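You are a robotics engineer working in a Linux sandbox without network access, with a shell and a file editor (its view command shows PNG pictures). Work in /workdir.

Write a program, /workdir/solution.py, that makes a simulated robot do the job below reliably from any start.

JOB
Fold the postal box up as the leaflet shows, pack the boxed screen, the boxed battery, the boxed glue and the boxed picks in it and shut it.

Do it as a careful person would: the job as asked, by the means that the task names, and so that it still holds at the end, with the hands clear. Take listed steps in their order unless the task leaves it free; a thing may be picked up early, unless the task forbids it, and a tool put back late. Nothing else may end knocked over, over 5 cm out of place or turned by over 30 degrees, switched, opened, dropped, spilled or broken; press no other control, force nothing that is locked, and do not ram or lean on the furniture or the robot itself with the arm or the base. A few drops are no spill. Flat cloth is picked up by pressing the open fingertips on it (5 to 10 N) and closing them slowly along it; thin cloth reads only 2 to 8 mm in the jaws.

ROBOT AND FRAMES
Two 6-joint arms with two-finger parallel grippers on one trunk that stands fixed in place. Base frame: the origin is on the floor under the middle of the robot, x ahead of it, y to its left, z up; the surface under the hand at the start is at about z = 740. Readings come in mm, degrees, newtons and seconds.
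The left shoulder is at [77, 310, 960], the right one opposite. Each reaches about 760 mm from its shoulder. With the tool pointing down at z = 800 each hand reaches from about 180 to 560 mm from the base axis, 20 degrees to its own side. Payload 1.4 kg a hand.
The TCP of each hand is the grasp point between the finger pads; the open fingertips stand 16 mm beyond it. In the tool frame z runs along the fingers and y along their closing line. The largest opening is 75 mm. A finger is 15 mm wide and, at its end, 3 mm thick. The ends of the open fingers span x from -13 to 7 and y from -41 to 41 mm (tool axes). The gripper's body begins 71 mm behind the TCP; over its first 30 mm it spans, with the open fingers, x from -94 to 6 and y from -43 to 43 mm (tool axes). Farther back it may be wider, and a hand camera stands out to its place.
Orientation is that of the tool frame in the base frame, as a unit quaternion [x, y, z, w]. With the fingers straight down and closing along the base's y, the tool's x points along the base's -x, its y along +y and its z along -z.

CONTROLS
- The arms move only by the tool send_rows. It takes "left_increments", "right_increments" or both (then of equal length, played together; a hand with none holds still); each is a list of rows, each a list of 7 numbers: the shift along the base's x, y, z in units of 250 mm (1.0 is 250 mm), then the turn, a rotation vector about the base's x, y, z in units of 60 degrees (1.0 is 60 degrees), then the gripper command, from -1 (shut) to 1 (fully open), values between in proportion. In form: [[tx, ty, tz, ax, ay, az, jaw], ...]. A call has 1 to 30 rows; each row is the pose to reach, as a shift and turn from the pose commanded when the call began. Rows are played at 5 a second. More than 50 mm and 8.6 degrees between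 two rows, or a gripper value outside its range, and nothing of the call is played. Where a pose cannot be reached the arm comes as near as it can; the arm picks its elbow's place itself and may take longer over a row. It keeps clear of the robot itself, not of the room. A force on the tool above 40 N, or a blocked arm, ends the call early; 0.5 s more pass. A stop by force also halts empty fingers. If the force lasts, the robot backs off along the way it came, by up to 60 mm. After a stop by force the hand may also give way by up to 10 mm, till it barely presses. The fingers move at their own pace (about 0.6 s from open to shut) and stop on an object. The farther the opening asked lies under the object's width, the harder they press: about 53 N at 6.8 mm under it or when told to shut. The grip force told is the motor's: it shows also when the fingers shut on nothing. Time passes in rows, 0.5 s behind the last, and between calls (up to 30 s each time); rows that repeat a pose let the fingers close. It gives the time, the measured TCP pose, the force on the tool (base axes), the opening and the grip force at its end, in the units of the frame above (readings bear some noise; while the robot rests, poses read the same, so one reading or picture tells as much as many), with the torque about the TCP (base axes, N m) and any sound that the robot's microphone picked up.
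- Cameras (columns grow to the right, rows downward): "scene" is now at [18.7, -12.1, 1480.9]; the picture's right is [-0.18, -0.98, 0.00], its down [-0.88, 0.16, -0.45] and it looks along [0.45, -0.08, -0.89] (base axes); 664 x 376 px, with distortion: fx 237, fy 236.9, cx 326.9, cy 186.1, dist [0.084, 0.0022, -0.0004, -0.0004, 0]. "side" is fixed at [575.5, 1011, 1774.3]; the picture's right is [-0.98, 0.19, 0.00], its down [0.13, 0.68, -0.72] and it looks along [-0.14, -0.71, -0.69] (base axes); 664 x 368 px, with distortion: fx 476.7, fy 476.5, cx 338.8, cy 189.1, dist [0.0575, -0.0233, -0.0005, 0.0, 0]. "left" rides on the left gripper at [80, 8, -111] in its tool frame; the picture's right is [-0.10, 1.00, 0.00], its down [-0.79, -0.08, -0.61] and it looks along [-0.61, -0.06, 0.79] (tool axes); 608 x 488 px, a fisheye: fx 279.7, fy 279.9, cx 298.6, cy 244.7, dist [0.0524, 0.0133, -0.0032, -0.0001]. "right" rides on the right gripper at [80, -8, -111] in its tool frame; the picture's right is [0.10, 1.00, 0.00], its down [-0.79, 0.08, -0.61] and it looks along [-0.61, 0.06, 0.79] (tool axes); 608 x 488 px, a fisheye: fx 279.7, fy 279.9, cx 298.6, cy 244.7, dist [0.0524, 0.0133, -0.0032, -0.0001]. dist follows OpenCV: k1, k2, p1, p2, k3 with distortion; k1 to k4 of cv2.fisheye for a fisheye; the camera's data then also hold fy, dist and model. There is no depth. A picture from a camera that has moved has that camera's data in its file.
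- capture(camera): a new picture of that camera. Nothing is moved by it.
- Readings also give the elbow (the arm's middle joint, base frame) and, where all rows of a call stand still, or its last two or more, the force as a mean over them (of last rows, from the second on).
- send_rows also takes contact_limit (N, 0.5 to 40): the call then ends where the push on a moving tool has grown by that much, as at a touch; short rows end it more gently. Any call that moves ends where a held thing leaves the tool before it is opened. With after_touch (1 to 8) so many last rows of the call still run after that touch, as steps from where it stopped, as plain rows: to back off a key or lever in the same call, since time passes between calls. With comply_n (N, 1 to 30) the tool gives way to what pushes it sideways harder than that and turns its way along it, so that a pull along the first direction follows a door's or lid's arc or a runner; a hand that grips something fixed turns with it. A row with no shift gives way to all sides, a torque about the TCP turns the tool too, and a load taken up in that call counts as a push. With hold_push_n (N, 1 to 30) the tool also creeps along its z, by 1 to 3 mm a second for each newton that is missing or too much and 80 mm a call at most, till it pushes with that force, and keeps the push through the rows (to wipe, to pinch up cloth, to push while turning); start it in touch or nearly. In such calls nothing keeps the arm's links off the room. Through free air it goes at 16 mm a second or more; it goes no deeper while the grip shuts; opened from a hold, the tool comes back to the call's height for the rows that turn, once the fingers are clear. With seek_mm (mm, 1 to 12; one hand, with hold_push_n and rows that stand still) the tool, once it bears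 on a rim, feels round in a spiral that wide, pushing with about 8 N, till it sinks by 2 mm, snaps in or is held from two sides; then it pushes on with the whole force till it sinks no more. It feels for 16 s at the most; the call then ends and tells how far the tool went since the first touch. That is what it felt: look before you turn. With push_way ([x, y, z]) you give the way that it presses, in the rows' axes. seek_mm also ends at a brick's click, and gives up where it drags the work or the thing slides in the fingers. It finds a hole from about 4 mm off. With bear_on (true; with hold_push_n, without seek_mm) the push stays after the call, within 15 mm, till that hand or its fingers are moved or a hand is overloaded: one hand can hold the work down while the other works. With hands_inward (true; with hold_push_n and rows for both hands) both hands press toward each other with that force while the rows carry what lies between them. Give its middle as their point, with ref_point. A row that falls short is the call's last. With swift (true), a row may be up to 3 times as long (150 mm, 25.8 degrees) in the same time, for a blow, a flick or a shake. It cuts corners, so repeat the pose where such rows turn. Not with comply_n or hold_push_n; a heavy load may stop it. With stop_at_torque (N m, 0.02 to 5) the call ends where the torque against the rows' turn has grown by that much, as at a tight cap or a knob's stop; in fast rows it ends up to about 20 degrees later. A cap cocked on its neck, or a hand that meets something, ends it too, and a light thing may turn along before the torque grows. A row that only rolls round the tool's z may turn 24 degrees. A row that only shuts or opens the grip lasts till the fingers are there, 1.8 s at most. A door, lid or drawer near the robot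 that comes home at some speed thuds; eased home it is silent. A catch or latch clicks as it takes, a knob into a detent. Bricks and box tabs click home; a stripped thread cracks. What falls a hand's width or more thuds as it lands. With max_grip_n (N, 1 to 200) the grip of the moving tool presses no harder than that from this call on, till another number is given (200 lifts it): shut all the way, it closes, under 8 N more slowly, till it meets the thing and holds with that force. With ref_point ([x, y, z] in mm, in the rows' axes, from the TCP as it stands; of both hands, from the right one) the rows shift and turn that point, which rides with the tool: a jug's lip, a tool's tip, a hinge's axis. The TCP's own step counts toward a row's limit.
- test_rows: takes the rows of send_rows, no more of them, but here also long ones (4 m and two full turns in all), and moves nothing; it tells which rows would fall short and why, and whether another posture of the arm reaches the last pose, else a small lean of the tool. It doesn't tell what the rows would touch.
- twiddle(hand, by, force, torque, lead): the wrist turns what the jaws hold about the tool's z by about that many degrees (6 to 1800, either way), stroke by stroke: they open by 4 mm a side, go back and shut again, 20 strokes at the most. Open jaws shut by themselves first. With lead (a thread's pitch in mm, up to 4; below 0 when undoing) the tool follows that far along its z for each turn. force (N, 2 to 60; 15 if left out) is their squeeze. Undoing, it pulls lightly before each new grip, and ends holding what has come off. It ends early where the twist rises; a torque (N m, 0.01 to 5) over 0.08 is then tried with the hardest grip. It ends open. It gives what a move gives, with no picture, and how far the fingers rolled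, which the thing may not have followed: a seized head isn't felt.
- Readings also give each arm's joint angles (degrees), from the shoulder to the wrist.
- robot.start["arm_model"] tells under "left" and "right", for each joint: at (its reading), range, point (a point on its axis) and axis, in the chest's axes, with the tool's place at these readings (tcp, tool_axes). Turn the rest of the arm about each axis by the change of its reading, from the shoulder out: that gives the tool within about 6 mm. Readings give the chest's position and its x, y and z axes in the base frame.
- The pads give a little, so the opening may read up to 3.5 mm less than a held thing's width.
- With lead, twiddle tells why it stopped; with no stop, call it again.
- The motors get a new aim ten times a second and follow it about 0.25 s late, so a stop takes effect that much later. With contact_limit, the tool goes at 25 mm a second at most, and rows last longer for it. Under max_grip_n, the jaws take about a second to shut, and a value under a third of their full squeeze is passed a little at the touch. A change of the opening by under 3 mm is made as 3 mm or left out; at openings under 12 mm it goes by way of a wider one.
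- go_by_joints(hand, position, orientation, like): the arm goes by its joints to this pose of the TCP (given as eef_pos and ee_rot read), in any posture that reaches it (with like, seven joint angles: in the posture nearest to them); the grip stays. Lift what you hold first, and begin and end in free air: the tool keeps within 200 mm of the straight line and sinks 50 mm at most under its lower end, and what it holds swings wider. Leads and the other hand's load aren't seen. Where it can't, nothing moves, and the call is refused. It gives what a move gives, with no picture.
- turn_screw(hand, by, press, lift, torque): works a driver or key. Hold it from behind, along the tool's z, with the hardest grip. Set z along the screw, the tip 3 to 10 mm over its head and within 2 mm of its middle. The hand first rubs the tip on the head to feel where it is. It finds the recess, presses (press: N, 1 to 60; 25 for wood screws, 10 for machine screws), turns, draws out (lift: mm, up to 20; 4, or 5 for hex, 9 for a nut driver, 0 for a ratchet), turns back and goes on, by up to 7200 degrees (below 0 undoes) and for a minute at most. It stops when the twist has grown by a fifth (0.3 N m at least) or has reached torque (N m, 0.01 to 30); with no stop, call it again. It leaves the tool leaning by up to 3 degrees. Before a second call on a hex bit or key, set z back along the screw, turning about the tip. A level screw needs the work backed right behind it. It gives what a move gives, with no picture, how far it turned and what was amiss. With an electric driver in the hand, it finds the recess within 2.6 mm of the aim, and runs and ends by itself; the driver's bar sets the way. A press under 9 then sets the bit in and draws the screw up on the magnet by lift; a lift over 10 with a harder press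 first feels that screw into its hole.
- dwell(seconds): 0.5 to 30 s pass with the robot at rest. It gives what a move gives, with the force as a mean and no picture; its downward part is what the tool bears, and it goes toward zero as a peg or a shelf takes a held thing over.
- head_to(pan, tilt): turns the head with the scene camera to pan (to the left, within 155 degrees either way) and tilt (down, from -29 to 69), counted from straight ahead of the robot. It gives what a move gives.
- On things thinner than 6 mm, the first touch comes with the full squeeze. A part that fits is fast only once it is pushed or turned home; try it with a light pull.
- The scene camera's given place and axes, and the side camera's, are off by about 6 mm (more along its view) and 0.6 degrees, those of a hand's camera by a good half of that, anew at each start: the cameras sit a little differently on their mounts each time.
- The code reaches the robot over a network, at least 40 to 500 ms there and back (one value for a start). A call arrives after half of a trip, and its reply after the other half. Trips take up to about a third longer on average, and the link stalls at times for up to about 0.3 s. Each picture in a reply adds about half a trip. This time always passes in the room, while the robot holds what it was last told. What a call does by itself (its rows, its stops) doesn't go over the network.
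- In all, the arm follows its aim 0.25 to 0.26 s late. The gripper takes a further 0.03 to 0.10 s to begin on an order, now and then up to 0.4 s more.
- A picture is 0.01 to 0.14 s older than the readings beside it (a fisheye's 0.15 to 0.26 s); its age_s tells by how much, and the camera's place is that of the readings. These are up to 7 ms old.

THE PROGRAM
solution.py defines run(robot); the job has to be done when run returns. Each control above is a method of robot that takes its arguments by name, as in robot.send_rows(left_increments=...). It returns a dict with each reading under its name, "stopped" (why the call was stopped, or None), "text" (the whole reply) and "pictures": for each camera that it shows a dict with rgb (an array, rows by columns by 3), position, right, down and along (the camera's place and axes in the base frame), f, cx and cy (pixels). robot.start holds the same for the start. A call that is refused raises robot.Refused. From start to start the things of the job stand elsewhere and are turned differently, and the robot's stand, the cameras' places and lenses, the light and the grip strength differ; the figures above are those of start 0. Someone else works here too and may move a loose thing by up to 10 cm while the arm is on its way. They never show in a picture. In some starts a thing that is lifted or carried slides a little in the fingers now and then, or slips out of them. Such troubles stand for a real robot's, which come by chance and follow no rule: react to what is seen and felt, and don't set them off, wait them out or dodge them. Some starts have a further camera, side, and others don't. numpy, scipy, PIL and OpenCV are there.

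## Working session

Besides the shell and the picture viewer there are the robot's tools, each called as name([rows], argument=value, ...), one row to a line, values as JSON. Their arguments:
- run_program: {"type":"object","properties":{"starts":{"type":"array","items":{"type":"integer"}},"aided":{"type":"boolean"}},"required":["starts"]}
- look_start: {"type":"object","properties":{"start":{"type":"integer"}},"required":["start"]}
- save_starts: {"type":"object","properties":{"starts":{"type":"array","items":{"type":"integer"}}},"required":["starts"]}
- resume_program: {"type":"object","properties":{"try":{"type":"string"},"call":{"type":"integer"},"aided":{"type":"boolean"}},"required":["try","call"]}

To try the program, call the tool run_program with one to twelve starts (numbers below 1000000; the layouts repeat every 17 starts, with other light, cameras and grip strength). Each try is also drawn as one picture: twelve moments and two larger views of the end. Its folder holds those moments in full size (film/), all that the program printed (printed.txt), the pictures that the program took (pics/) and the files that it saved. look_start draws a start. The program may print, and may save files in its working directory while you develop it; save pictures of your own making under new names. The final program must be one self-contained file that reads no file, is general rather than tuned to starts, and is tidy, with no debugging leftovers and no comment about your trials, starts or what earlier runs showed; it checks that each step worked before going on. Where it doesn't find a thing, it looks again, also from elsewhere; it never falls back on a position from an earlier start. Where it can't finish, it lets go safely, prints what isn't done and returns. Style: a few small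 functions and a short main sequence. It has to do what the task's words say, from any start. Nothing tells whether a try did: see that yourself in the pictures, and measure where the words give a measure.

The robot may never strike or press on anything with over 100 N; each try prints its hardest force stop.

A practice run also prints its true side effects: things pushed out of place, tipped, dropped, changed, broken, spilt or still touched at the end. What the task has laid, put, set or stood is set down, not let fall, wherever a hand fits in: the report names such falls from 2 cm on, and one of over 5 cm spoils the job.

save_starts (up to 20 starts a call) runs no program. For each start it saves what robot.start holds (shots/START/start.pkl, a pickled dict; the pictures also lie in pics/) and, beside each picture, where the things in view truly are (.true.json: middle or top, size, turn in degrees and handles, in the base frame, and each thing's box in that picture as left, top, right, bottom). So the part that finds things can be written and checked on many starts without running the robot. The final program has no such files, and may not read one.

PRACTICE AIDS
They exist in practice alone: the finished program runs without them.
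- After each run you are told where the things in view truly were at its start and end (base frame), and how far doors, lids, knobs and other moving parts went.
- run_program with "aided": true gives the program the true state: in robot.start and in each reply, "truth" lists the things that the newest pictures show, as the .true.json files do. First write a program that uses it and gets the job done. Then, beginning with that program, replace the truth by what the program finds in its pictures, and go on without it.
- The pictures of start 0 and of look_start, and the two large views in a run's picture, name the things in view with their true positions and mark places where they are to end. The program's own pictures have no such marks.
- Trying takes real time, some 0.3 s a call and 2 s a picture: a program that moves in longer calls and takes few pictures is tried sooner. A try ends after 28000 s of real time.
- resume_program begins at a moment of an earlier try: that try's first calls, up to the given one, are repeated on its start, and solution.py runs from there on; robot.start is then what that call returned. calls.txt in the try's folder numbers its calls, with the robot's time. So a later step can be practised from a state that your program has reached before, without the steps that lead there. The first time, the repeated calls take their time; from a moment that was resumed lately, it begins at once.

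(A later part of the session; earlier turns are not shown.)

run_program(starts=[80,81,82,83,84,90,91,96,107,108,113,124], aided=true)

```text
start 80: the program ran to its end; ended at 698 s after 344 calls; force stops 0; side effects: none; picture: runs/086_start80/film.png
truly, at the start (base frame, mm): postal box middle [336.0, -44.0, 741.0], turned 9.0 degrees; boxed screen middle [345.0, 428.0, 749.0], turned -141.0 degrees; postal box inside top [335.0, -42.0, 743.0], turned 9.0 degrees; boxed battery middle [476.0, 326.0, 749.0], turned -171.0 degrees; boxed glue middle [322.0, -499.0, 750.0], turned -29.0 degrees; boxed picks middle [293.0, -303.0, 748.0], turned -59.0 degrees; postal box inner wall middle [361.0, -202.0, 741.0], turned to -0.0 degrees (shut 90.0, open 0.0); postal box wall top middle [357.0, -175.0, 741.0], turned to -0.0 degrees (shut 90.0, open 0.0); postal box front wall middle [353.0, -148.0, 741.0], turned to -0.0 degrees (shut 90.0, open 0.0); postal box left front ear middle [229.0, -170.0, 741.0], turned to -0.0 degrees (shut 90.0, open 0.0); postal box right front ear middle [477.0, -130.0, 741.0], turned to -0.0 degrees (shut 90.0, open 0.0); postal box left side middle [211.0, -64.0, 741.0], turned to 0.0 degrees (shut 90.0, open 0.0); postal box lid flap middle [287.0, 254.0, 741.0], turned to 0.0 degrees (shut 90.0, open 0.0); postal box right side middle [460.0, -24.0, 741.0], turned to 0.0 degrees (shut 90.0, open 0.0); postal box back wall middle [319.0, 61.0, 741.0], turned to -0.0 degrees (shut 90.0, open 0.0); postal box left back ear middle [195.0, 40.0, 741.0], turned to 0.0 degrees (shut 90.0, open 0.0)
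truly, at the end (base frame, mm): postal box middle [379.0, -32.0, 742.0], turned 1.0 degrees; boxed screen middle [360.0, 447.0, 749.0], turned -90.0 degrees; postal box inside top [379.0, -30.0, 743.0], turned 1.0 degrees; boxed battery middle [491.0, 446.0, 749.0], turned 91.0 degrees; boxed glue middle [322.0, -499.0, 750.0], turned -29.0 degrees; boxed picks middle [324.0, -364.0, 748.0], turned -90.0 degrees; postal box lid flap middle [376.0, 271.0, 742.0], turned to 0.0 degrees (shut 90.0, open 0.0); postal box lid middle [377.0, 174.0, 741.0], turned to -0.0 degrees (shut 90.0, open 0.0); postal box front wall middle [380.0, -138.0, 742.0], turned to 0.0 degrees (shut 90.0, open 0.0); postal box wall top middle [380.0, -165.0, 742.0], turned to 0.0 degrees (shut 90.0, open 0.0); postal box right lid wing middle [493.0, 179.0, 742.0], turned to 0.0 degrees (shut 90.0, open 0.0); postal box left lid wing middle [262.0, 176.0, 742.0], turned to 0.0 degrees (shut 90.0, open 0.0); postal box inner wall middle [381.0, -192.0, 742.0], turned to 0.0 degrees (shut 90.0, open 0.0); postal box left front ear middle [255.0, -140.0, 742.0], turned to 0.0 degrees (shut 90.0, open 0.0); postal box left side middle [253.0, -33.0, 742.0], turned to 0.0 degrees (shut 90.0, open 0.0); postal box back wall middle [378.0, 74.0, 742.0], turned to -0.0 degrees (shut 90.0, open 0.0)
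truly, parts that move: postal box inner wall turns from 90 (shut) to 0 (open) degrees: -0 at the start, -0 to -0 on the way, 0 at the end; postal box wall top turns from 90 (shut) to 0 (open) degrees: -0 at the start, -0 to -0 on the way, 0 at the end; postal box front wall turns from 90 (shut) to 0 (open) degrees: -0 at the start, -0 to -0 on the way, 0 at the end; postal box left front ear turns from 90 (shut) to 0 (open) degrees: -0 at the start, -0 to -0 on the way, 0 at the end; postal box right front ear turns from 90 (shut) to 0 (open) degrees: -0 at the start, -0 to -0 on the way, 0 at the end; postal box left side turns from 90 (shut) to 0 (open) degrees: 0 at the start, 0 to 0 on the way, 0 at the end; postal box lid flap turns from 90 (shut) to 0 (open) degrees: 0 at the start, 0 to 0 on the way, 0 at the end; postal box right side turns from 90 (shut) to 0 (open) degrees: 0 at the start, 0 to 0 on the way, 0 at the end

start 81: the program ran to its end; ended at 1557 s after 495 calls; force stops 0; side effects: none; picture: runs/086_start81/film.png
truly, at the start (base frame, mm): postal box middle [371.0, -100.0, 741.0], turned -4.0 degrees; boxed screen middle [508.0, 310.0, 749.0], turned 66.0 degrees; postal box inside top [371.0, -98.0, 743.0], turned -4.0 degrees; boxed battery middle [505.0, 430.0, 749.0], turned -153.0 degrees; boxed glue middle [364.0, -390.0, 750.0], turned -23.0 degrees; boxed picks middle [544.0, -405.0, 748.0], turned -1.0 degrees; postal box front wall middle [364.0, -205.0, 741.0], turned to -0.0 degrees (shut 90.0, open 0.0); postal box wall top middle [362.0, -233.0, 741.0], turned to -0.0 degrees (shut 90.0, open 0.0); postal box inner wall middle [360.0, -259.0, 741.0], turned to -0.0 degrees (shut 90.0, open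 0.0); postal box left front ear middle [239.0, -199.0, 741.0], turned to -0.0 degrees (shut 90.0, open 0.0); postal box left side middle [246.0, -91.0, 741.0], turned to 0.0 degrees (shut 90.0, open 0.0); postal box right front ear middle [489.0, -215.0, 741.0], turned to -0.0 degrees (shut 90.0, open 0.0); postal box right side middle [496.0, -108.0, 741.0], turned to 0.0 degrees (shut 90.0, open 0.0); postal box back wall middle [378.0, 6.0, 741.0], turned to -0.0 degrees (shut 90.0, open 0.0); postal box left back ear middle [253.0, 14.0, 741.0], turned to 0.0 degrees (shut 90.0, open 0.0); postal box right back ear middle [503.0, -3.0, 741.0], turned to 0.0 degrees (shut 90.0, open 0.0)
truly, at the end (base frame, mm): postal box middle [385.0, -38.0, 741.0], turned 0.0 degrees; boxed screen middle [402.0, 0.0, 752.0], turned 90.0 degrees; postal box inside top [385.0, -36.0, 743.0], turned 0.0 degrees; boxed battery middle [430.0, -64.0, 752.0], turned -90.0 degrees; boxed glue middle [315.0, -41.0, 753.0], turned -1.0 degrees; boxed picks middle [357.0, -70.0, 751.0], turned 0.0 degrees; postal box left front ear middle [312.0, -115.0, 765.0], turned to 89.6 degrees (shut 90.0, open 0.0); postal box wall top middle [384.0, -116.0, 789.0], turned to 94.2 degrees (shut 90.0, open 0.0); postal box front wall middle [384.0, -119.0, 766.0], turned to 89.4 degrees (shut 90.0, open 0.0)
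truly, parts that move: postal box front wall turns from 90 (shut) to 0 (open) degrees: -0 at the start, -0.1 to 90.5 on the way, 89.4 at the end; postal box wall top turns from 90 (shut) to 0 (open) degrees: -0 at the start, -0 to 97.5 on the way, 94.2 at the end; postal box inner wall turns from 90 (shut) to 0 (open) degrees: -0 at the start, -0 to 105.6 on the way, 84.9 at the end; postal box left front ear turns from 90 (shut) to 0 (open) degrees: -0 at the start, -78.9 to 162.3 on the way, 89.6 at the end; postal box left side turns from 90 (shut) to 0 (open) degrees: 0 at the start, 0 to 161.8 on the way, 90.2 at the end; postal box right front ear turns from 90 (shut) to 0 (open) degrees: -0 at the start, -78.9 to 161.5 on the way, 89.6 at the end; postal box right side turns from 90 (shut) to 0 (open) degrees: 0 at the start, 0 to 161.4 on the way, 90.1 at the end; postal box back wall turns from 90 (shut) to 0 (open) degrees: -0 at the start, -0.3 to 90.5 on the way, 87.5 at the end

start 82: the program ran to its end; ended at 1333 s after 446 calls; force stops 0; side effects: none; picture: runs/086_start82/film.png
truly, at the start (base frame, mm): postal box middle [385.0, -125.0, 741.0], turned 20.0 degrees; boxed screen middle [443.0, 267.0, 749.0], turned -70.0 degrees; postal box inside top [384.0, -123.0, 743.0], turned 20.0 degrees; boxed battery middle [579.0, 438.0, 749.0], turned -129.0 degrees; boxed glue middle [401.0, -437.0, 750.0], turned 103.0 degrees; boxed picks middle [285.0, -359.0, 748.0], turned -2.0 degrees; postal box lid middle [316.0, 69.0, 741.0], turned to 0.0 degrees (shut 90.0, open 0.0); postal box left lid wing middle [206.0, 33.0, 741.0], turned to 0.0 degrees (shut 90.0, open 0.0); postal box back wall middle [350.0,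 -25.0, 741.0], turned to -0.0 degrees (shut 90.0, open 0.0); postal box lid flap middle [284.0, 160.0, 741.0], turned to 0.0 degrees (shut 90.0, open 0.0); postal box left back ear middle [232.0, -68.0, 741.0], turned to 0.0 degrees (shut 90.0, open 0.0); postal box left front ear middle [303.0, -268.0, 741.0], turned to -0.0 degrees (shut 90.0, open 0.0); postal box left side middle [267.0, -167.0, 741.0], turned to 0.0 degrees (shut 90.0, open 0.0); postal box front wall middle [420.0, -225.0, 741.0], turned to -0.0 degrees (shut 90.0, open 0.0); postal box wall top middle [430.0, -251.0, 741.0], turned to -0.0 degrees (shut 90.0, open 0.0); postal box inner wall middle [439.0, -276.0, 741.0], turned to -0.0 degrees (shut 90.0, open 0.0)
truly, at the end (base frame, mm): postal box middle [392.0, -37.0, 741.0], turned 0.0 degrees; boxed screen middle [407.0, -1.0, 752.0], turned -90.0 degrees; postal box inside top [392.0, -36.0, 743.0], turned 0.0 degrees; boxed battery middle [436.0, -64.0, 752.0], turned -91.0 degrees; boxed glue middle [323.0, -44.0, 753.0], turned 179.0 degrees; boxed picks middle [365.0, -71.0, 751.0], turned 179.0 degrees; postal box left front ear middle [319.0, -115.0, 766.0], turned to 89.6 degrees (shut 90.0, open 0.0); postal box wall top middle [391.0, -116.0, 789.0], turned to 93.9 degrees (shut 90.0, open 0.0); postal box front wall middle [391.0, -119.0, 766.0], turned to 89.4 degrees (shut 90.0, open 0.0)
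truly, parts that move: postal box lid turns from 90 (shut) to 0 (open) degrees: 0 at the start, -0.8 to 94.9 on the way, 94.9 at the end; postal box left lid wing turns from 90 (shut) to 0 (open) degrees: 0 at the start, 0 to 166.7 on the way, 88.1 at the end; postal box back wall turns from 90 (shut) to 0 (open) degrees: -0 at the start, -0.1 to 90.5 on the way, 87.5 at the end; postal box lid flap turns from 90 (shut) to 0 (open) degrees: 0 at the start, 0 to 114.5 on the way, 84.7 at the end; postal box left back ear turns from 90 (shut) to 0 (open) degrees: 0 at the start, -78.9 to 162.4 on the way, 89.4 at the end; postal box left front ear turns from 90 (shut) to 0 (open) degrees: -0 at the start, -78.9 to 161.6 on the way, 89.6 at the end; postal box left side turns from 90 (shut) to 0 (open) degrees: 0 at the start, 0 to 161.8 on the way, 90 at the end; postal box front wall turns from 90 (shut) to 0 (open) degrees: -0 at the start, -0.1 to 90.5 on the way, 89.4 at the end

start 83: the program ran to its end; ended at 1366 s after 517 calls; force stops 0; side effects: none; picture: runs/086_start83/film.png
truly, at the start (base frame, mm): postal box middle [455.0, -5.0, 741.0], turned 16.0 degrees; boxed screen middle [448.0, 527.0, 749.0], turned 141.0 degrees; postal box inside top [454.0, -4.0, 743.0], turned 16.0 degrees; boxed battery middle [600.0, 364.0, 749.0], turned 153.0 degrees; boxed glue middle [408.0, -443.0, 750.0], turned 59.0 degrees; boxed picks middle [564.0, -243.0, 748.0], turned 77.0 degrees; postal box lid flap middle [373.0, 286.0, 741.0], turned to 0.0 degrees (shut 90.0, open 0.0); postal box left front ear middle [363.0, -143.0, 741.0], turned to -0.0 degrees (shut 90.0, open 0.0); postal box left lid wing middle [287.0, 165.0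, 741.0], turned to 0.0 degrees (shut 90.0, open 0.0); postal box lid middle [399.0, 193.0, 741.0], turned to -0.0 degrees (shut 90.0, open 0.0); postal box inner wall middle [498.0, -159.0, 741.0], turned to -0.0 degrees (shut 90.0, open 0.0); postal box right lid wing middle [510.0, 228.0, 741.0], turned to 0.0 degrees (shut 90.0, open 0.0); postal box wall top middle [491.0, -133.0, 741.0], turned to -0.0 degrees (shut 90.0, open 0.0)
truly, at the end (base frame, mm): postal box middle [387.0, -30.0, 741.0], turned 0.0 degrees; boxed screen middle [403.0, 7.0, 752.0], turned 90.0 degrees; postal box inside top [387.0, -29.0, 743.0], turned 0.0 degrees; boxed battery middle [431.0, -59.0, 752.0], turned 90.0 degrees; boxed glue middle [316.0, -32.0, 753.0], turned 179.0 degrees; boxed picks middle [359.0, -60.0, 751.0], turned 180.0 degrees; postal box left front ear middle [315.0, -109.0, 766.0], turned to 89.6 degrees (shut 90.0, open 0.0); postal box wall top middle [387.0, -109.0, 789.0], turned to 93.9 degrees (shut 90.0, open 0.0); postal box front wall middle [387.0, -112.0, 766.0], turned to 89.4 degrees (shut 90.0, open 0.0)
truly, parts that move: postal box lid flap turns from 90 (shut) to 0 (open) degrees: 0 at the start, 0 to 114.2 on the way, 84.6 at the end; postal box left front ear turns from 90 (shut) to 0 (open) degrees: -0 at the start, -78.9 to 162.7 on the way, 89.6 at the end; postal box left lid wing turns from 90 (shut) to 0 (open) degrees: 0 at the start, 0 to 168.8 on the way, 87.9 at the end; postal box lid turns from 90 (shut) to 0 (open) degrees: -0 at the start, -0.9 to 94.9 on the way, 94.9 at the end; postal box inner wall turns from 90 (shut) to 0 (open) degrees: -0 at the start, -0.2 to 110.1 on the way, 85.3 at the end; postal box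 right lid wing turns from 90 (shut) to 0 (open) degrees: 0 at the start, 0 to 169.4 on the way, 88.3 at the end; postal box wall top turns from 90 (shut) to 0 (open) degrees: -0 at the start, -0 to 97.5 on the way, 93.9 at the end; postal box left back ear turns from 90 (shut) to 0 (open) degrees: 0 at the start, -78.9 to 162.4 on the way, 89.4 at the end

start 84: the program ran to its end; ended at 1412 s after 514 calls; force stops 0; side effects: none; picture: runs/086_start84/film.png
truly, at the start (base frame, mm): postal box middle [445.0, -3.0, 741.0], turned -20.0 degrees; boxed screen middle [515.0, 376.0, 749.0], turned 102.0 degrees; postal box inside top [446.0, -2.0, 743.0], turned -20.0 degrees; boxed battery middle [722.0, 469.0, 749.0], turned -60.0 degrees; boxed glue middle [470.0, -289.0, 750.0], turned 41.0 degrees; boxed picks middle [595.0, -280.0, 748.0], turned 111.0 degrees; postal box left front ear middle [291.0, -62.0, 741.0], turned to -0.0 degrees (shut 90.0, open 0.0); postal box front wall middle [410.0, -103.0, 741.0], turned to -0.0 degrees (shut 90.0, open 0.0); postal box wall top middle [400.0, -128.0, 741.0], turned to -0.0 degrees (shut 90.0, open 0.0); postal box inner wall middle [391.0, -154.0, 741.0], turned to -0.0 degrees (shut 90.0, open 0.0); postal box left side middle [327.0, 39.0, 741.0], turned to 0.0 degrees (shut 90.0, open 0.0); postal box right front ear middle [527.0, -147.0, 741.0], turned to -0.0 degrees (shut 90.0, open 0.0); postal box left back ear middle [363.0, 138.0, 741.0], turned to 0.0 degrees (shut 90.0, open 0.0); postal box back wall middle [481.0, 96.0, 741.0], turned to -0.0 degrees (shut 90.0, open 0.0); postal box right side middle [564.0, -46.0, 741.0], turned to 0.0 degrees (shut 90.0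, open 0.0); postal box right back ear middle [599.0, 53.0, 741.0], turned to 0.0 degrees (shut 90.0, open 0.0)
truly, at the end (base frame, mm): postal box middle [387.0, -30.0, 741.0], turned 1.0 degrees; boxed screen middle [403.0, 7.0, 752.0], turned 90.0 degrees; postal box inside top [387.0, -28.0, 743.0], turned 1.0 degrees; boxed battery middle [432.0, -56.0, 752.0], turned -89.0 degrees; boxed glue middle [317.0, -37.0, 753.0], turned -180.0 degrees; boxed picks middle [361.0, -59.0, 751.0], turned -180.0 degrees; postal box left front ear middle [315.0, -109.0, 766.0], turned to 89.6 degrees (shut 90.0, open 0.0); postal box wall top middle [387.0, -108.0, 789.0], turned to 94.0 degrees (shut 90.0, open 0.0); postal box front wall middle [387.0, -112.0, 766.0], turned to 89.4 degrees (shut 90.0, open 0.0); postal box inner wall middle [387.0, -105.0, 765.0], turned to 85.2 degrees (shut 90.0, open 0.0)
truly, parts that move: postal box left front ear turns from 90 (shut) to 0 (open) degrees: -0 at the start, -78.9 to 162.4 on the way, 89.6 at the end; postal box front wall turns from 90 (shut) to 0 (open) degrees: -0 at the start, -0.1 to 90.5 on the way, 89.4 at the end; postal box wall top turns from 90 (shut) to 0 (open) degrees: -0 at the start, -0 to 97.5 on the way, 94 at the end; postal box inner wall turns from 90 (shut) to 0 (open) degrees: -0 at the start, -0.1 to 110.2 on the way, 85.2 at the end; postal box left side turns from 90 (shut) to 0 (open) degrees: 0 at the start, 0 to 161.8 on the way, 90 at the end; postal box right front ear turns from 90 (shut) to 0 (open) degrees: -0 at the start, -78.9 to 161.2 on the way, 89.6 at the end; postal box left back ear turns from 90 (shut) to 0 (open) degrees: 0 at the start, -78.9 to 162.6 on the way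, 89.4 at the end; postal box back wall turns from 90 (shut) to 0 (open) degrees: -0 at the start, -0.3 to 90.5 on the way, 87.5 at the end

start 90: the program ran to its end; ended at 1392 s after 516 calls; force stops 1, the hardest at 40 N; side effects: none; picture: runs/086_start90/film.png
truly, at the start (base frame, mm): postal box middle [404.0, 89.0, 741.0], turned 147.0 degrees; boxed screen middle [415.0, 417.0, 749.0], turned -104.0 degrees; postal box inside top [403.0, 87.0, 743.0], turned 147.0 degrees; boxed battery middle [586.0, 399.0, 749.0], turned -174.0 degrees; boxed glue middle [600.0, -415.0, 750.0], turned 67.0 degrees; boxed picks middle [363.0, -335.0, 748.0], turned -120.0 degrees; postal box lid middle [293.0, -85.0, 741.0], turned to -0.0 degrees (shut 90.0, open 0.0); postal box left lid wing middle [388.0, -150.0, 741.0], turned to 0.0 degrees (shut 90.0, open 0.0); postal box lid flap middle [241.0, -166.0, 741.0], turned to 0.0 degrees (shut 90.0, open 0.0); postal box back wall middle [347.0, 0.0, 741.0], turned to -0.0 degrees (shut 90.0, open 0.0); postal box left back ear middle [453.0, -68.0, 741.0], turned to 0.0 degrees (shut 90.0, open 0.0); postal box right lid wing middle [194.0, -25.0, 741.0], turned to 0.0 degrees (shut 90.0, open 0.0); postal box right side middle [298.0, 156.0, 741.0], turned to 0.0 degrees (shut 90.0, open 0.0); postal box right back ear middle [241.0, 68.0, 741.0], turned to 0.0 degrees (shut 90.0, open 0.0); postal box right front ear middle [356.0, 247.0, 741.0], turned to -0.0 degrees (shut 90.0, open 0.0); postal box front wall middle [461.0, 178.0, 741.0], turned to -0.0 degrees (shut 90.0, open 0.0)
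truly, at the end (base frame, mm): postal box middle [389.0, 35.0, 741.0], turned -180.0 degrees; boxed screen middle [407.0, -2.0, 752.0], turned -90.0 degrees; postal box inside top [389.0, 33.0, 743.0], turned -180.0 degrees; boxed battery middle [434.0, 61.0, 752.0], turned -90.0 degrees; boxed glue middle [320.0, 37.0, 753.0], turned 180.0 degrees; boxed picks middle [362.0, 63.0, 751.0], turned 0.0 degrees; postal box right front ear middle [316.0, 113.0, 766.0], turned to 89.6 degrees (shut 90.0, open 0.0); postal box wall top middle [389.0, 113.0, 789.0], turned to 94.0 degrees (shut 90.0, open 0.0); postal box front wall middle [389.0, 116.0, 766.0], turned to 89.4 degrees (shut 90.0, open 0.0)
truly, parts that move: postal box lid turns from 90 (shut) to 0 (open) degrees: -0 at the start, -2.4 to 95 on the way, 94.9 at the end; postal box left lid wing turns from 90 (shut) to 0 (open) degrees: 0 at the start, 0 to 166.3 on the way, 87.8 at the end; postal box lid flap turns from 90 (shut) to 0 (open) degrees: 0 at the start, 0 to 114.1 on the way, 84.7 at the end; postal box back wall turns from 90 (shut) to 0 (open) degrees: -0 at the start, -0.3 to 90.5 on the way, 87.5 at the end; postal box left back ear turns from 90 (shut) to 0 (open) degrees: 0 at the start, -78.9 to 161.2 on the way, 89.4 at the end; postal box right lid wing turns from 90 (shut) to 0 (open) degrees: 0 at the start, 0 to 168.3 on the way, 87.8 at the end; postal box right side turns from 90 (shut) to 0 (open) degrees: 0 at the start, 0 to 161.9 on the way, 90 at the end; postal box right back ear turns from 90 (shut) to 0 (open) degrees: 0 at the start, -78.9 to 161.5 on the way, 89.4 at the end

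start 91: the program ran to its end; ended at 1345 s after 518 calls; force stops 0; side effects: none; picture: runs/086_start91/film.png
truly, at the start (base frame, mm): postal box middle [397.0, -106.0, 741.0], turned 23.0 degrees; boxed screen middle [341.0, 384.0, 749.0], turned -171.0 degrees; postal box inside top [396.0, -105.0, 743.0], turned 23.0 degrees; boxed battery middle [573.0, 420.0, 749.0], turned 26.0 degrees; boxed glue middle [325.0, -366.0, 750.0], turned 112.0 degrees; boxed picks middle [583.0, -312.0, 748.0], turned -54.0 degrees; postal box left front ear middle [324.0, -255.0, 741.0], turned to -0.0 degrees (shut 90.0, open 0.0); postal box left side middle [281.0, -156.0, 741.0], turned to 0.0 degrees (shut 90.0, open 0.0); postal box front wall middle [439.0, -203.0, 741.0], turned to -0.0 degrees (shut 90.0, open 0.0); postal box wall top middle [450.0, -228.0, 741.0], turned to -0.0 degrees (shut 90.0, open 0.0); postal box inner wall middle [460.0, -253.0, 741.0], turned to -0.0 degrees (shut 90.0, open 0.0); postal box left back ear middle [240.0, -60.0, 741.0], turned to 0.0 degrees (shut 90.0, open 0.0); postal box back wall middle [355.0, -9.0, 741.0], turned to -0.0 degrees (shut 90.0, open 0.0); postal box right front ear middle [555.0, -155.0, 741.0], turned to -0.0 degrees (shut 90.0, open 0.0); postal box right side middle [512.0, -56.0, 741.0], turned to 0.0 degrees (shut 90.0, open 0.0); postal box right back ear middle [470.0, 40.0, 741.0], turned to 0.0 degrees (shut 90.0, open 0.0)
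truly, at the end (base frame, mm): postal box middle [391.0, -49.0, 741.0], turned 0.0 degrees; boxed screen middle [405.0, -12.0, 752.0], turned 90.0 degrees; postal box inside top [391.0, -47.0, 743.0], turned 0.0 degrees; boxed battery middle [436.0, -77.0, 752.0], turned 91.0 degrees; boxed glue middle [321.0, -55.0, 753.0], turned -180.0 degrees; boxed picks middle [365.0, -78.0, 751.0], turned 1.0 degrees; postal box lid flap middle [392.0, -117.0, 808.0], turned to 88.7 degrees (shut 90.0, open 0.0); postal box wall top middle [392.0, -127.0, 789.0], turned to 94.0 degrees (shut 90.0, open 0.0); postal box lid middle [391.0, -38.0, 808.0], turned to 79.8 degrees (shut 90.0, open 0.0); postal box inner wall middle [392.0, -124.0, 765.0], turned to 85.1 degrees (shut 90.0, open 0.0); postal box front wall middle [392.0, -131.0, 766.0], turned to 89.4 degrees (shut 90.0, open 0.0); postal box left front ear middle [319.0, -128.0, 766.0], turned to 89.6 degrees (shut 90.0, open 0.0); postal box left lid wing middle [293.0, -46.0, 791.0], turned to 87.9 degrees (shut 90.0, open 0.0); postal box right front ear middle [464.0, -127.0, 765.0], turned to 89.6 degrees (shut 90.0, open 0.0); postal box right lid wing middle [489.0, -45.0, 791.0], turned to 88.4 degrees (shut 90.0, open 0.0); postal box left side middle [290.0, -50.0, 766.0], turned to 90.0 degrees (shut 90.0, open 0.0)
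truly, parts that move: postal box left front ear turns from 90 (shut) to 0 (open) degrees: -0 at the start, -78.9 to 162.4 on the way, 89.6 at the end; postal box left side turns from 90 (shut) to 0 (open) degrees: 0 at the start, 0 to 161.9 on the way, 90 at the end; postal box front wall turns from 90 (shut) to 0 (open) degrees: -0 at the start, -0.1 to 90.5 on the way, 89.4 at the end; postal box wall top turns from 90 (shut) to 0 (open) degrees: -0 at the start, -0 to 97.6 on the way, 94 at the end; postal box inner wall turns from 90 (shut) to 0 (open) degrees: -0 at the start, -0.1 to 110.3 on the way, 85.1 at the end; postal box left back ear turns from 90 (shut) to 0 (open) degrees: 0 at the start, -78.9 to 162.4 on the way, 89.3 at the end; postal box back wall turns from 90 (shut) to 0 (open) degrees: -0 at the start, -0.3 to 90.5 on the way, 86 at the end; postal box right front ear turns from 90 (shut) to 0 (open) degrees: -0 at the start, -78.9 to 161.8 on the way, 89.6 at the end

start 96: the program ran to its end; ended at 1577 s after 538 calls; force stops 0; side effects: none; picture: runs/086_start96/film.png
truly, at the start (base frame, mm): postal box middle [404.0, -71.0, 741.0], turned -24.0 degrees; boxed screen middle [380.0, 339.0, 749.0], turned -115.0 degrees; postal box inside top [404.0, -69.0, 743.0], turned -24.0 degrees; boxed battery middle [609.0, 298.0, 749.0], turned -52.0 degrees; boxed glue middle [354.0, -412.0, 750.0], turned 57.0 degrees; boxed picks middle [437.0, -308.0, 748.0], turned -134.0 degrees; postal box front wall middle [361.0, -168.0, 741.0], turned to -0.0 degrees (shut 90.0, open 0.0); postal box left front ear middle [245.0, -118.0, 741.0], turned to -0.0 degrees (shut 90.0, open 0.0); postal box wall top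 middle [349.0, -193.0, 741.0], turned to -0.0 degrees (shut 90.0, open 0.0); postal box left back ear middle [332.0, 76.0, 741.0], turned to 0.0 degrees (shut 90.0, open 0.0); postal box inner wall middle [338.0, -217.0, 741.0], turned to -0.0 degrees (shut 90.0, open 0.0); postal box left lid wing middle [384.0, 167.0, 741.0], turned to 0.0 degrees (shut 90.0, open 0.0); postal box left side middle [289.0, -20.0, 741.0], turned to 0.0 degrees (shut 90.0, open 0.0); postal box back wall middle [447.0, 26.0, 741.0], turned to -0.0 degrees (shut 90.0, open 0.0); postal box lid middle [488.0, 117.0, 741.0], turned to 0.0 degrees (shut 90.0, open 0.0); postal box right front ear middle [475.0, -220.0, 741.0], turned to -0.0 degrees (shut 90.0, open 0.0)
truly, at the end (base frame, mm): postal box middle [388.0, -32.0, 741.0], turned -1.0 degrees; boxed screen middle [404.0, 4.0, 752.0], turned -91.0 degrees; postal box inside top [388.0, -30.0, 743.0], turned -1.0 degrees; boxed battery middle [433.0, -59.0, 752.0], turned -92.0 degrees; boxed glue middle [318.0, -37.0, 753.0], turned 179.0 degrees; boxed picks middle [361.0, -63.0, 751.0], turned -1.0 degrees; postal box wall top middle [387.0, -110.0, 789.0], turned to 94.0 degrees (shut 90.0, open 0.0); postal box left front ear middle [315.0, -109.0, 765.0], turned to 89.6 degrees (shut 90.0, open 0.0); postal box front wall middle [387.0, -113.0, 766.0], turned to 89.4 degrees (shut 90.0, open 0.0)
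truly, parts that move: postal box front wall turns from 90 (shut) to 0 (open) degrees: -0 at the start, -0.1 to 90.5 on the way, 89.4 at the end; postal box left front ear turns from 90 (shut) to 0 (open) degrees: -0 at the start, -78.9 to 162.8 on the way, 89.6 at the end; postal box wall top turns from 90 (shut) to 0 (open) degrees: -0 at the start, -0 to 97.6 on the way, 94 at the end; postal box left back ear turns from 90 (shut) to 0 (open) degrees: 0 at the start, -78.9 to 162.2 on the way, 89.4 at the end; postal box inner wall turns from 90 (shut) to 0 (open) degrees: -0 at the start, -0 to 107.7 on the way, 85.2 at the end; postal box left lid wing turns from 90 (shut) to 0 (open) degrees: 0 at the start, 0 to 170 on the way, 89.8 at the end; postal box left side turns from 90 (shut) to 0 (open) degrees: 0 at the start, 0 to 161.7 on the way, 90.1 at the end; postal box back wall turns from 90 (shut) to 0 (open) degrees: -0 at the start, -0.4 to 90.5 on the way, 87.5 at the end

start 107: the program ran to its end; ended at 1678 s after 562 calls; force stops 0; side effects: none; picture: runs/086_start107/film.png
truly, at the start (base frame, mm): postal box middle [404.0, 89.0, 741.0], turned 147.0 degrees; boxed screen middle [415.0, 417.0, 749.0], turned -104.0 degrees; postal box inside top [403.0, 87.0, 743.0], turned 147.0 degrees; boxed battery middle [586.0, 399.0, 749.0], turned -174.0 degrees; boxed glue middle [600.0, -415.0, 750.0], turned 67.0 degrees; boxed picks middle [363.0, -335.0, 748.0], turned -120.0 degrees; postal box lid middle [293.0, -85.0, 741.0], turned to -0.0 degrees (shut 90.0, open 0.0); postal box left lid wing middle [388.0, -150.0, 741.0], turned to 0.0 degrees (shut 90.0, open 0.0); postal box lid flap middle [241.0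, -166.0, 741.0], turned to 0.0 degrees (shut 90.0, open 0.0); postal box right side middle [298.0, 156.0, 741.0], turned to 0.0 degrees (shut 90.0, open 0.0); postal box right back ear middle [241.0, 68.0, 741.0], turned to 0.0 degrees (shut 90.0, open 0.0); postal box back wall middle [347.0, 0.0, 741.0], turned to -0.0 degrees (shut 90.0, open 0.0); postal box right front ear middle [356.0, 247.0, 741.0], turned to -0.0 degrees (shut 90.0, open 0.0); postal box left back ear middle [453.0, -68.0, 741.0], turned to 0.0 degrees (shut 90.0, open 0.0); postal box right lid wing middle [194.0, -25.0, 741.0], turned to 0.0 degrees (shut 90.0, open 0.0); postal box front wall middle [461.0, 178.0, 741.0], turned to -0.0 degrees (shut 90.0, open 0.0)
truly, at the end (base frame, mm): postal box middle [387.0, 38.0, 741.0], turned -179.0 degrees; boxed screen middle [404.0, 1.0, 752.0], turned -89.0 degrees; postal box inside top [387.0, 36.0, 743.0], turned -179.0 degrees; boxed battery middle [433.0, 67.0, 752.0], turned -89.0 degrees; boxed glue middle [318.0, 40.0, 753.0], turned -179.0 degrees; boxed picks middle [361.0, 69.0, 751.0], turned 1.0 degrees; postal box right front ear middle [313.0, 115.0, 766.0], turned to 89.6 degrees (shut 90.0, open 0.0); postal box wall top middle [385.0, 116.0, 789.0], turned to 93.9 degrees (shut 90.0, open 0.0); postal box front wall middle [385.0, 120.0, 766.0], turned to 89.4 degrees (shut 90.0, open 0.0)
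truly, parts that move: postal box lid turns from 90 (shut) to 0 (open) degrees: -0 at the start, -1.9 to 94.9 on the way, 94.9 at the end; postal box left lid wing turns from 90 (shut) to 0 (open) degrees: 0 at the start, 0 to 167.7 on the way, 88.6 at the end; postal box lid flap turns from 90 (shut) to 0 (open) degrees: 0 at the start, 0 to 114.7 on the way, 84.7 at the end; postal box right side turns from 90 (shut) to 0 (open) degrees: 0 at the start, 0 to 161.9 on the way, 89.9 at the end; postal box right back ear turns from 90 (shut) to 0 (open) degrees: 0 at the start, -78.9 to 162.2 on the way, 89.4 at the end; postal box back wall turns from 90 (shut) to 0 (open) degrees: -0 at the start, -0.2 to 90.5 on the way, 87.5 at the end; postal box right front ear turns from 90 (shut) to 0 (open) degrees: -0 at the start, -78.9 to 162 on the way, 89.6 at the end; postal box left back ear turns from 90 (shut) to 0 (open) degrees: 0 at the start, -78.9 to 161.7 on the way, 89.4 at the end

start 108: the program ran to its end; ended at 1437 s after 506 calls; force stops 0; side effects: none; picture: runs/086_start108/film.png
truly, at the start (base frame, mm): postal box middle [397.0, -106.0, 741.0], turned 23.0 degrees; boxed screen middle [341.0, 384.0, 749.0], turned -171.0 degrees; postal box inside top [396.0, -105.0, 743.0], turned 23.0 degrees; boxed battery middle [573.0, 420.0, 749.0], turned 26.0 degrees; boxed glue middle [325.0, -366.0, 750.0], turned 112.0 degrees; boxed picks middle [583.0, -312.0, 748.0], turned -54.0 degrees; postal box left front ear middle [324.0, -255.0, 741.0], turned to -0.0 degrees (shut 90.0, open 0.0); postal box left side middle [281.0, -156.0, 741.0], turned to 0.0 degrees (shut 90.0, open 0.0); postal box front wall middle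 [439.0, -203.0, 741.0], turned to -0.0 degrees (shut 90.0, open 0.0); postal box wall top middle [450.0, -228.0, 741.0], turned to -0.0 degrees (shut 90.0, open 0.0); postal box inner wall middle [460.0, -253.0, 741.0], turned to -0.0 degrees (shut 90.0, open 0.0); postal box lid middle [314.0, 83.0, 741.0], turned to -0.0 degrees (shut 90.0, open 0.0); postal box left lid wing middle [207.0, 40.0, 741.0], turned to 0.0 degrees (shut 90.0, open 0.0); postal box lid flap middle [276.0, 171.0, 741.0], turned to 0.0 degrees (shut 90.0, open 0.0); postal box left back ear middle [240.0, -60.0, 741.0], turned to 0.0 degrees (shut 90.0, open 0.0); postal box back wall middle [355.0, -9.0, 741.0], turned to -0.0 degrees (shut 90.0, open 0.0)
truly, at the end (base frame, mm): postal box middle [388.0, -41.0, 741.0], turned -3.0 degrees; boxed screen middle [405.0, -4.0, 752.0], turned 87.0 degrees; postal box inside top [388.0, -40.0, 743.0], turned -3.0 degrees; boxed battery middle [432.0, -71.0, 752.0], turned 88.0 degrees; boxed glue middle [317.0, -41.0, 753.0], turned 178.0 degrees; boxed picks middle [361.0, -70.0, 751.0], turned -2.0 degrees; postal box wall top middle [385.0, -120.0, 789.0], turned to 94.1 degrees (shut 90.0, open 0.0); postal box left front ear middle [312.0, -116.0, 766.0], turned to 89.6 degrees (shut 90.0, open 0.0); postal box front wall middle [384.0, -123.0, 766.0], turned to 89.4 degrees (shut 90.0, open 0.0)
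truly, parts that move: postal box left front ear turns from 90 (shut) to 0 (open) degrees: -0 at the start, -78.9 to 162.3 on the way, 89.6 at the end; postal box left side turns from 90 (shut) to 0 (open) degrees: 0 at the start, 0 to 161.9 on the way, 90 at the end; postal box front wall turns from 90 (shut) to 0 (open) degrees: -0 at the start, -0.1 to 90.5 on the way, 89.4 at the end; postal box wall top turns from 90 (shut) to 0 (open) degrees: -0 at the start, -0 to 97.5 on the way, 94.1 at the end; postal box inner wall turns from 90 (shut) to 0 (open) degrees: -0 at the start, -0.1 to 107.8 on the way, 85.1 at the end; postal box lid turns from 90 (shut) to 0 (open) degrees: -0 at the start, -1.4 to 95 on the way, 94.9 at the end; postal box left lid wing turns from 90 (shut) to 0 (open) degrees: 0 at the start, 0 to 167.4 on the way, 88.2 at the end; postal box lid flap turns from 90 (shut) to 0 (open) degrees: 0 at the start, 0 to 113.4 on the way, 84.7 at the end

start 113: the program ran to its end; ended at 1450 s after 523 calls; force stops 0; side effects: none; picture: runs/086_start113/film.png
truly, at the start (base frame, mm): postal box middle [404.0, -71.0, 741.0], turned -24.0 degrees; boxed screen middle [380.0, 339.0, 749.0], turned -115.0 degrees; postal box inside top [404.0, -69.0, 743.0], turned -24.0 degrees; boxed battery middle [609.0, 298.0, 749.0], turned -52.0 degrees; boxed glue middle [354.0, -412.0, 750.0], turned 57.0 degrees; boxed picks middle [437.0, -308.0, 748.0], turned -134.0 degrees; postal box left back ear middle [332.0, 76.0, 741.0], turned to 0.0 degrees (shut 90.0, open 0.0); postal box wall top middle [349.0, -193.0, 741.0], turned to -0.0 degrees (shut 90.0, open 0.0); postal box left front ear middle [245.0, -118.0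, 741.0], turned to -0.0 degrees (shut 90.0, open 0.0); postal box front wall middle [361.0, -168.0, 741.0], turned to -0.0 degrees (shut 90.0, open 0.0); postal box inner wall middle [338.0, -217.0, 741.0], turned to -0.0 degrees (shut 90.0, open 0.0); postal box left side middle [289.0, -20.0, 741.0], turned to 0.0 degrees (shut 90.0, open 0.0); postal box left lid wing middle [384.0, 167.0, 741.0], turned to 0.0 degrees (shut 90.0, open 0.0); postal box right front ear middle [475.0, -220.0, 741.0], turned to -0.0 degrees (shut 90.0, open 0.0); postal box back wall middle [447.0, 26.0, 741.0], turned to -0.0 degrees (shut 90.0, open 0.0); postal box lid middle [488.0, 117.0, 741.0], turned to 0.0 degrees (shut 90.0, open 0.0)
truly, at the end (base frame, mm): postal box middle [387.0, -39.0, 741.0], turned 0.0 degrees; boxed screen middle [403.0, -1.0, 752.0], turned -90.0 degrees; postal box inside top [387.0, -37.0, 743.0], turned 0.0 degrees; boxed battery middle [432.0, -67.0, 752.0], turned -91.0 degrees; boxed glue middle [318.0, -45.0, 753.0], turned 180.0 degrees; boxed picks middle [361.0, -71.0, 751.0], turned -1.0 degrees; postal box left front ear middle [315.0, -117.0, 765.0], turned to 89.6 degrees (shut 90.0, open 0.0); postal box wall top middle [387.0, -117.0, 789.0], turned to 94.0 degrees (shut 90.0, open 0.0); postal box front wall middle [387.0, -121.0, 766.0], turned to 89.4 degrees (shut 90.0, open 0.0); postal box inner wall middle [387.0, -114.0, 765.0], turned to 85.2 degrees (shut 90.0, open 0.0)
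truly, parts that move: postal box left back ear turns from 90 (shut) to 0 (open) degrees: 0 at the start, -78.9 to 162.2 on the way, 89.4 at the end; postal box wall top turns from 90 (shut) to 0 (open) degrees: -0 at the start, -0 to 97.5 on the way, 94 at the end; postal box left front ear turns from 90 (shut) to 0 (open) degrees: -0 at the start, -78.9 to 162.8 on the way, 89.6 at the end; postal box front wall turns from 90 (shut) to 0 (open) degrees: -0 at the start, -0.1 to 90.5 on the way, 89.4 at the end; postal box inner wall turns from 90 (shut) to 0 (open) degrees: -0 at the start, -0.1 to 109.7 on the way, 85.2 at the end; postal box left side turns from 90 (shut) to 0 (open) degrees: 0 at the start, 0 to 161.8 on the way, 90.1 at the end; postal box left lid wing turns from 90 (shut) to 0 (open) degrees: 0 at the start, 0 to 166.4 on the way, 87.9 at the end; postal box right front ear turns from 90 (shut) to 0 (open) degrees: -0 at the start, -78.9 to 159.2 on the way, 89.6 at the end

start 124: the program ran to its end; ended at 1457 s after 540 calls; force stops 0; side effects: none; picture: runs/086_start124/film.png
truly, at the start (base frame, mm): postal box middle [404.0, 89.0, 741.0], turned 147.0 degrees; boxed screen middle [415.0, 417.0, 749.0], turned -104.0 degrees; postal box inside top [403.0, 87.0, 743.0], turned 147.0 degrees; boxed battery middle [586.0, 399.0, 749.0], turned -174.0 degrees; boxed glue middle [600.0, -415.0, 750.0], turned 67.0 degrees; boxed picks middle [363.0, -335.0, 748.0], turned -120.0 degrees; postal box lid middle [293.0, -85.0, 741.0], turned to -0.0 degrees (shut 90.0, open 0.0); postal box right side middle [298.0, 156.0, 741.0], turned to 0.0 degrees (shut 90.0, open 0.0); postal box left lid wing middle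 [388.0, -150.0, 741.0], turned to 0.0 degrees (shut 90.0, open 0.0); postal box lid flap middle [241.0, -166.0, 741.0], turned to 0.0 degrees (shut 90.0, open 0.0); postal box right front ear middle [356.0, 247.0, 741.0], turned to -0.0 degrees (shut 90.0, open 0.0); postal box front wall middle [461.0, 178.0, 741.0], turned to -0.0 degrees (shut 90.0, open 0.0); postal box back wall middle [347.0, 0.0, 741.0], turned to -0.0 degrees (shut 90.0, open 0.0); postal box wall top middle [476.0, 201.0, 741.0], turned to -0.0 degrees (shut 90.0, open 0.0); postal box right back ear middle [241.0, 68.0, 741.0], turned to 0.0 degrees (shut 90.0, open 0.0); postal box left back ear middle [453.0, -68.0, 741.0], turned to 0.0 degrees (shut 90.0, open 0.0)
truly, at the end (base frame, mm): postal box middle [382.0, 40.0, 741.0], turned -177.0 degrees; boxed screen middle [403.0, 4.0, 752.0], turned -88.0 degrees; postal box inside top [382.0, 39.0, 743.0], turned -177.0 degrees; boxed battery middle [427.0, 71.0, 752.0], turned -88.0 degrees; boxed glue middle [311.0, 39.0, 753.0], turned -177.0 degrees; boxed picks middle [354.0, 67.0, 751.0], turned 3.0 degrees; postal box wall top middle [379.0, 119.0, 789.0], turned to 94.0 degrees (shut 90.0, open 0.0); postal box front wall middle [378.0, 122.0, 766.0], turned to 89.4 degrees (shut 90.0, open 0.0)
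truly, parts that move: postal box lid turns from 90 (shut) to 0 (open) degrees: -0 at the start, -0.8 to 94.9 on the way, 94.9 at the end; postal box right side turns from 90 (shut) to 0 (open) degrees: 0 at the start, 0 to 161.9 on the way, 90.1 at the end; postal box left lid wing turns from 90 (shut) to 0 (open) degrees: 0 at the start, 0 to 168.4 on the way, 88.5 at the end; postal box lid flap turns from 90 (shut) to 0 (open) degrees: 0 at the start, 0 to 114.6 on the way, 84.7 at the end; postal box right front ear turns from 90 (shut) to 0 (open) degrees: -0 at the start, -78.9 to 162 on the way, 90.1 at the end; postal box front wall turns from 90 (shut) to 0 (open) degrees: -0 at the start, -0.1 to 90.6 on the way, 89.4 at the end; postal box back wall turns from 90 (shut) to 0 (open) degrees: -0 at the start, -0.6 to 90.5 on the way, 87.5 at the end; postal box wall top turns from 90 (shut) to 0 (open) degrees: -0 at the start, -0 to 97.5 on the way, 94 at the end
```

```bash
cd /workdir/dev && cat sm lg; ./sm 086; echo; cut -c1-260 ../runs/086_start80/printed.txt | head -120
```

```text
#!/bin/bash
# calls per step, halts, slips
cd /workdir/runs; for d in ${1}_*; do echo -n "$d: "; grep '== ' $d/log.txt | sed 's/\[\([0-9]*\)\] == \([0-9]*\).*/\2 \1/' | awk '{if(NR>1) printf "%s:%d ", k, $2-n; k=$1; n=$2} END {print k": @"n}'; grep 'HALT\|slipped\|^DONE\|^<run\|Error' $d/log.txt | uniq -c | cut -c1-${W:-170} | head -${N:-6}; done
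#!/bin/bash
cd /workdir/runs; d=${1:-$(ls -dt * | head -1)}; echo $d; grep -v 'the force on the tool changed by\|stops so far\|\] stopped in' $d/log.txt | grep -v '^blank\|^ \[\|^    [~^]\|^Traceback\|in run$\|main(tap' | cut -c1-${W:-220}
086_start107: 99:37 0:99 1:26 2:22 3:23 4:42 5:26 6:30 7:11 8:27 9:40 10:38 11:19 12:12 13:18 14:14 15:13 16: @535
      1 DONE 1678.2
086_start108: 99:26 0:26 1:39 2:35 3:23 4:29 5:26 6:30 7:11 8:27 9:40 10:25 11:32 12:14 13:13 14:29 15:16 16: @479
      1 DONE 1436.8
086_start113: 99:62 0:26 1:39 2:35 3:23 4:29 5:26 6:30 7:11 8:27 9:40 10:39 11:19 12:14 13:13 14:13 15:12 16: @496
      1 DONE 1450.2
086_start124: 99:39 0:26 1:39 2:22 3:23 4:29 5:26 6:30 7:11 8:27 9:40 10:50 11:19 12:12 13:38 14:30 15:14 16: @513
      1 slipped  follow
      1 <run_path>.Slipped: stopped in row 9 (left hand): the held thing left the tool; the commanded pose is now the measured one
      1 HALT the left hand cannot reach [487. 196. 864.] ['pack:1615', '__exit__:162', 'carrying:1552', 'let_go:1526']
      1 DONE 1457.1
086_start80: 99: @38
      6 HALT the boxed battery cannot be gripped ['<lambda>:1662', 'centre:1583', 'make_room:1570', '__enter__:141']
      1 <run_path>.Halt: the boxed battery cannot be gripped
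086_start81: 99:25 0:26 1:39 2:35 3:23 4:29 5:23 6:30 7:11 8:27 9:40 10:39 11:19 12:14 13:25 14:13 15:12 16: @468
      1 DONE 1556.5
086_start82: 99:41 0:26 1:26 2:22 3:23 4:29 5:23 6:30 7:11 8:27 9:26 10:25 11:19 12:14 13:13 14:13 15:13 16: @419
      1 DONE 1333.0
086_start83: 99:34 0:26 1:39 2:35 3:23 4:29 5:26 6:30 7:11 8:27 9:38 10:39 11:19 12:14 13:21 14:29 15:12 16: @490
      1 DONE 1366.4
086_start84: 99:49 0:26 1:39 2:35 3:23 4:29 5:23 6:30 7:11 8:27 9:40 10:39 11:19 12:14 13:20 14:13 15:12 16: @487
      1 DONE 1412.1
086_start90: 99:37 0:26 1:39 2:22 3:23 4:42 5:23 6:30 7:11 8:27 9:54 10:39 11:19 12:12 13:18 14:14 15:15 16: @489
      1 HALT stopped in row 1 (right hand): the force on the tool passed its limit at 40 N (the readings are from after the stop); the commanded pose is now the measured 
      1 DONE 1392.3
086_start91: 99:37 0:26 1:39 2:34 3:23 4:29 5:29 6:30 7:11 8:27 9:26 10:25 11:19 12:14 13:13 14:13 15:12 16: @445
      1 <run_path>.Halt: it does not come out right
086_start96: 99:73 0:26 1:39 2:35 3:23 4:29 5:26 6:30 7:11 8:27 9:40 10:39 11:19 12:18 13:13 14:13 15:12 16: @511
      1 DONE 1576.6
```

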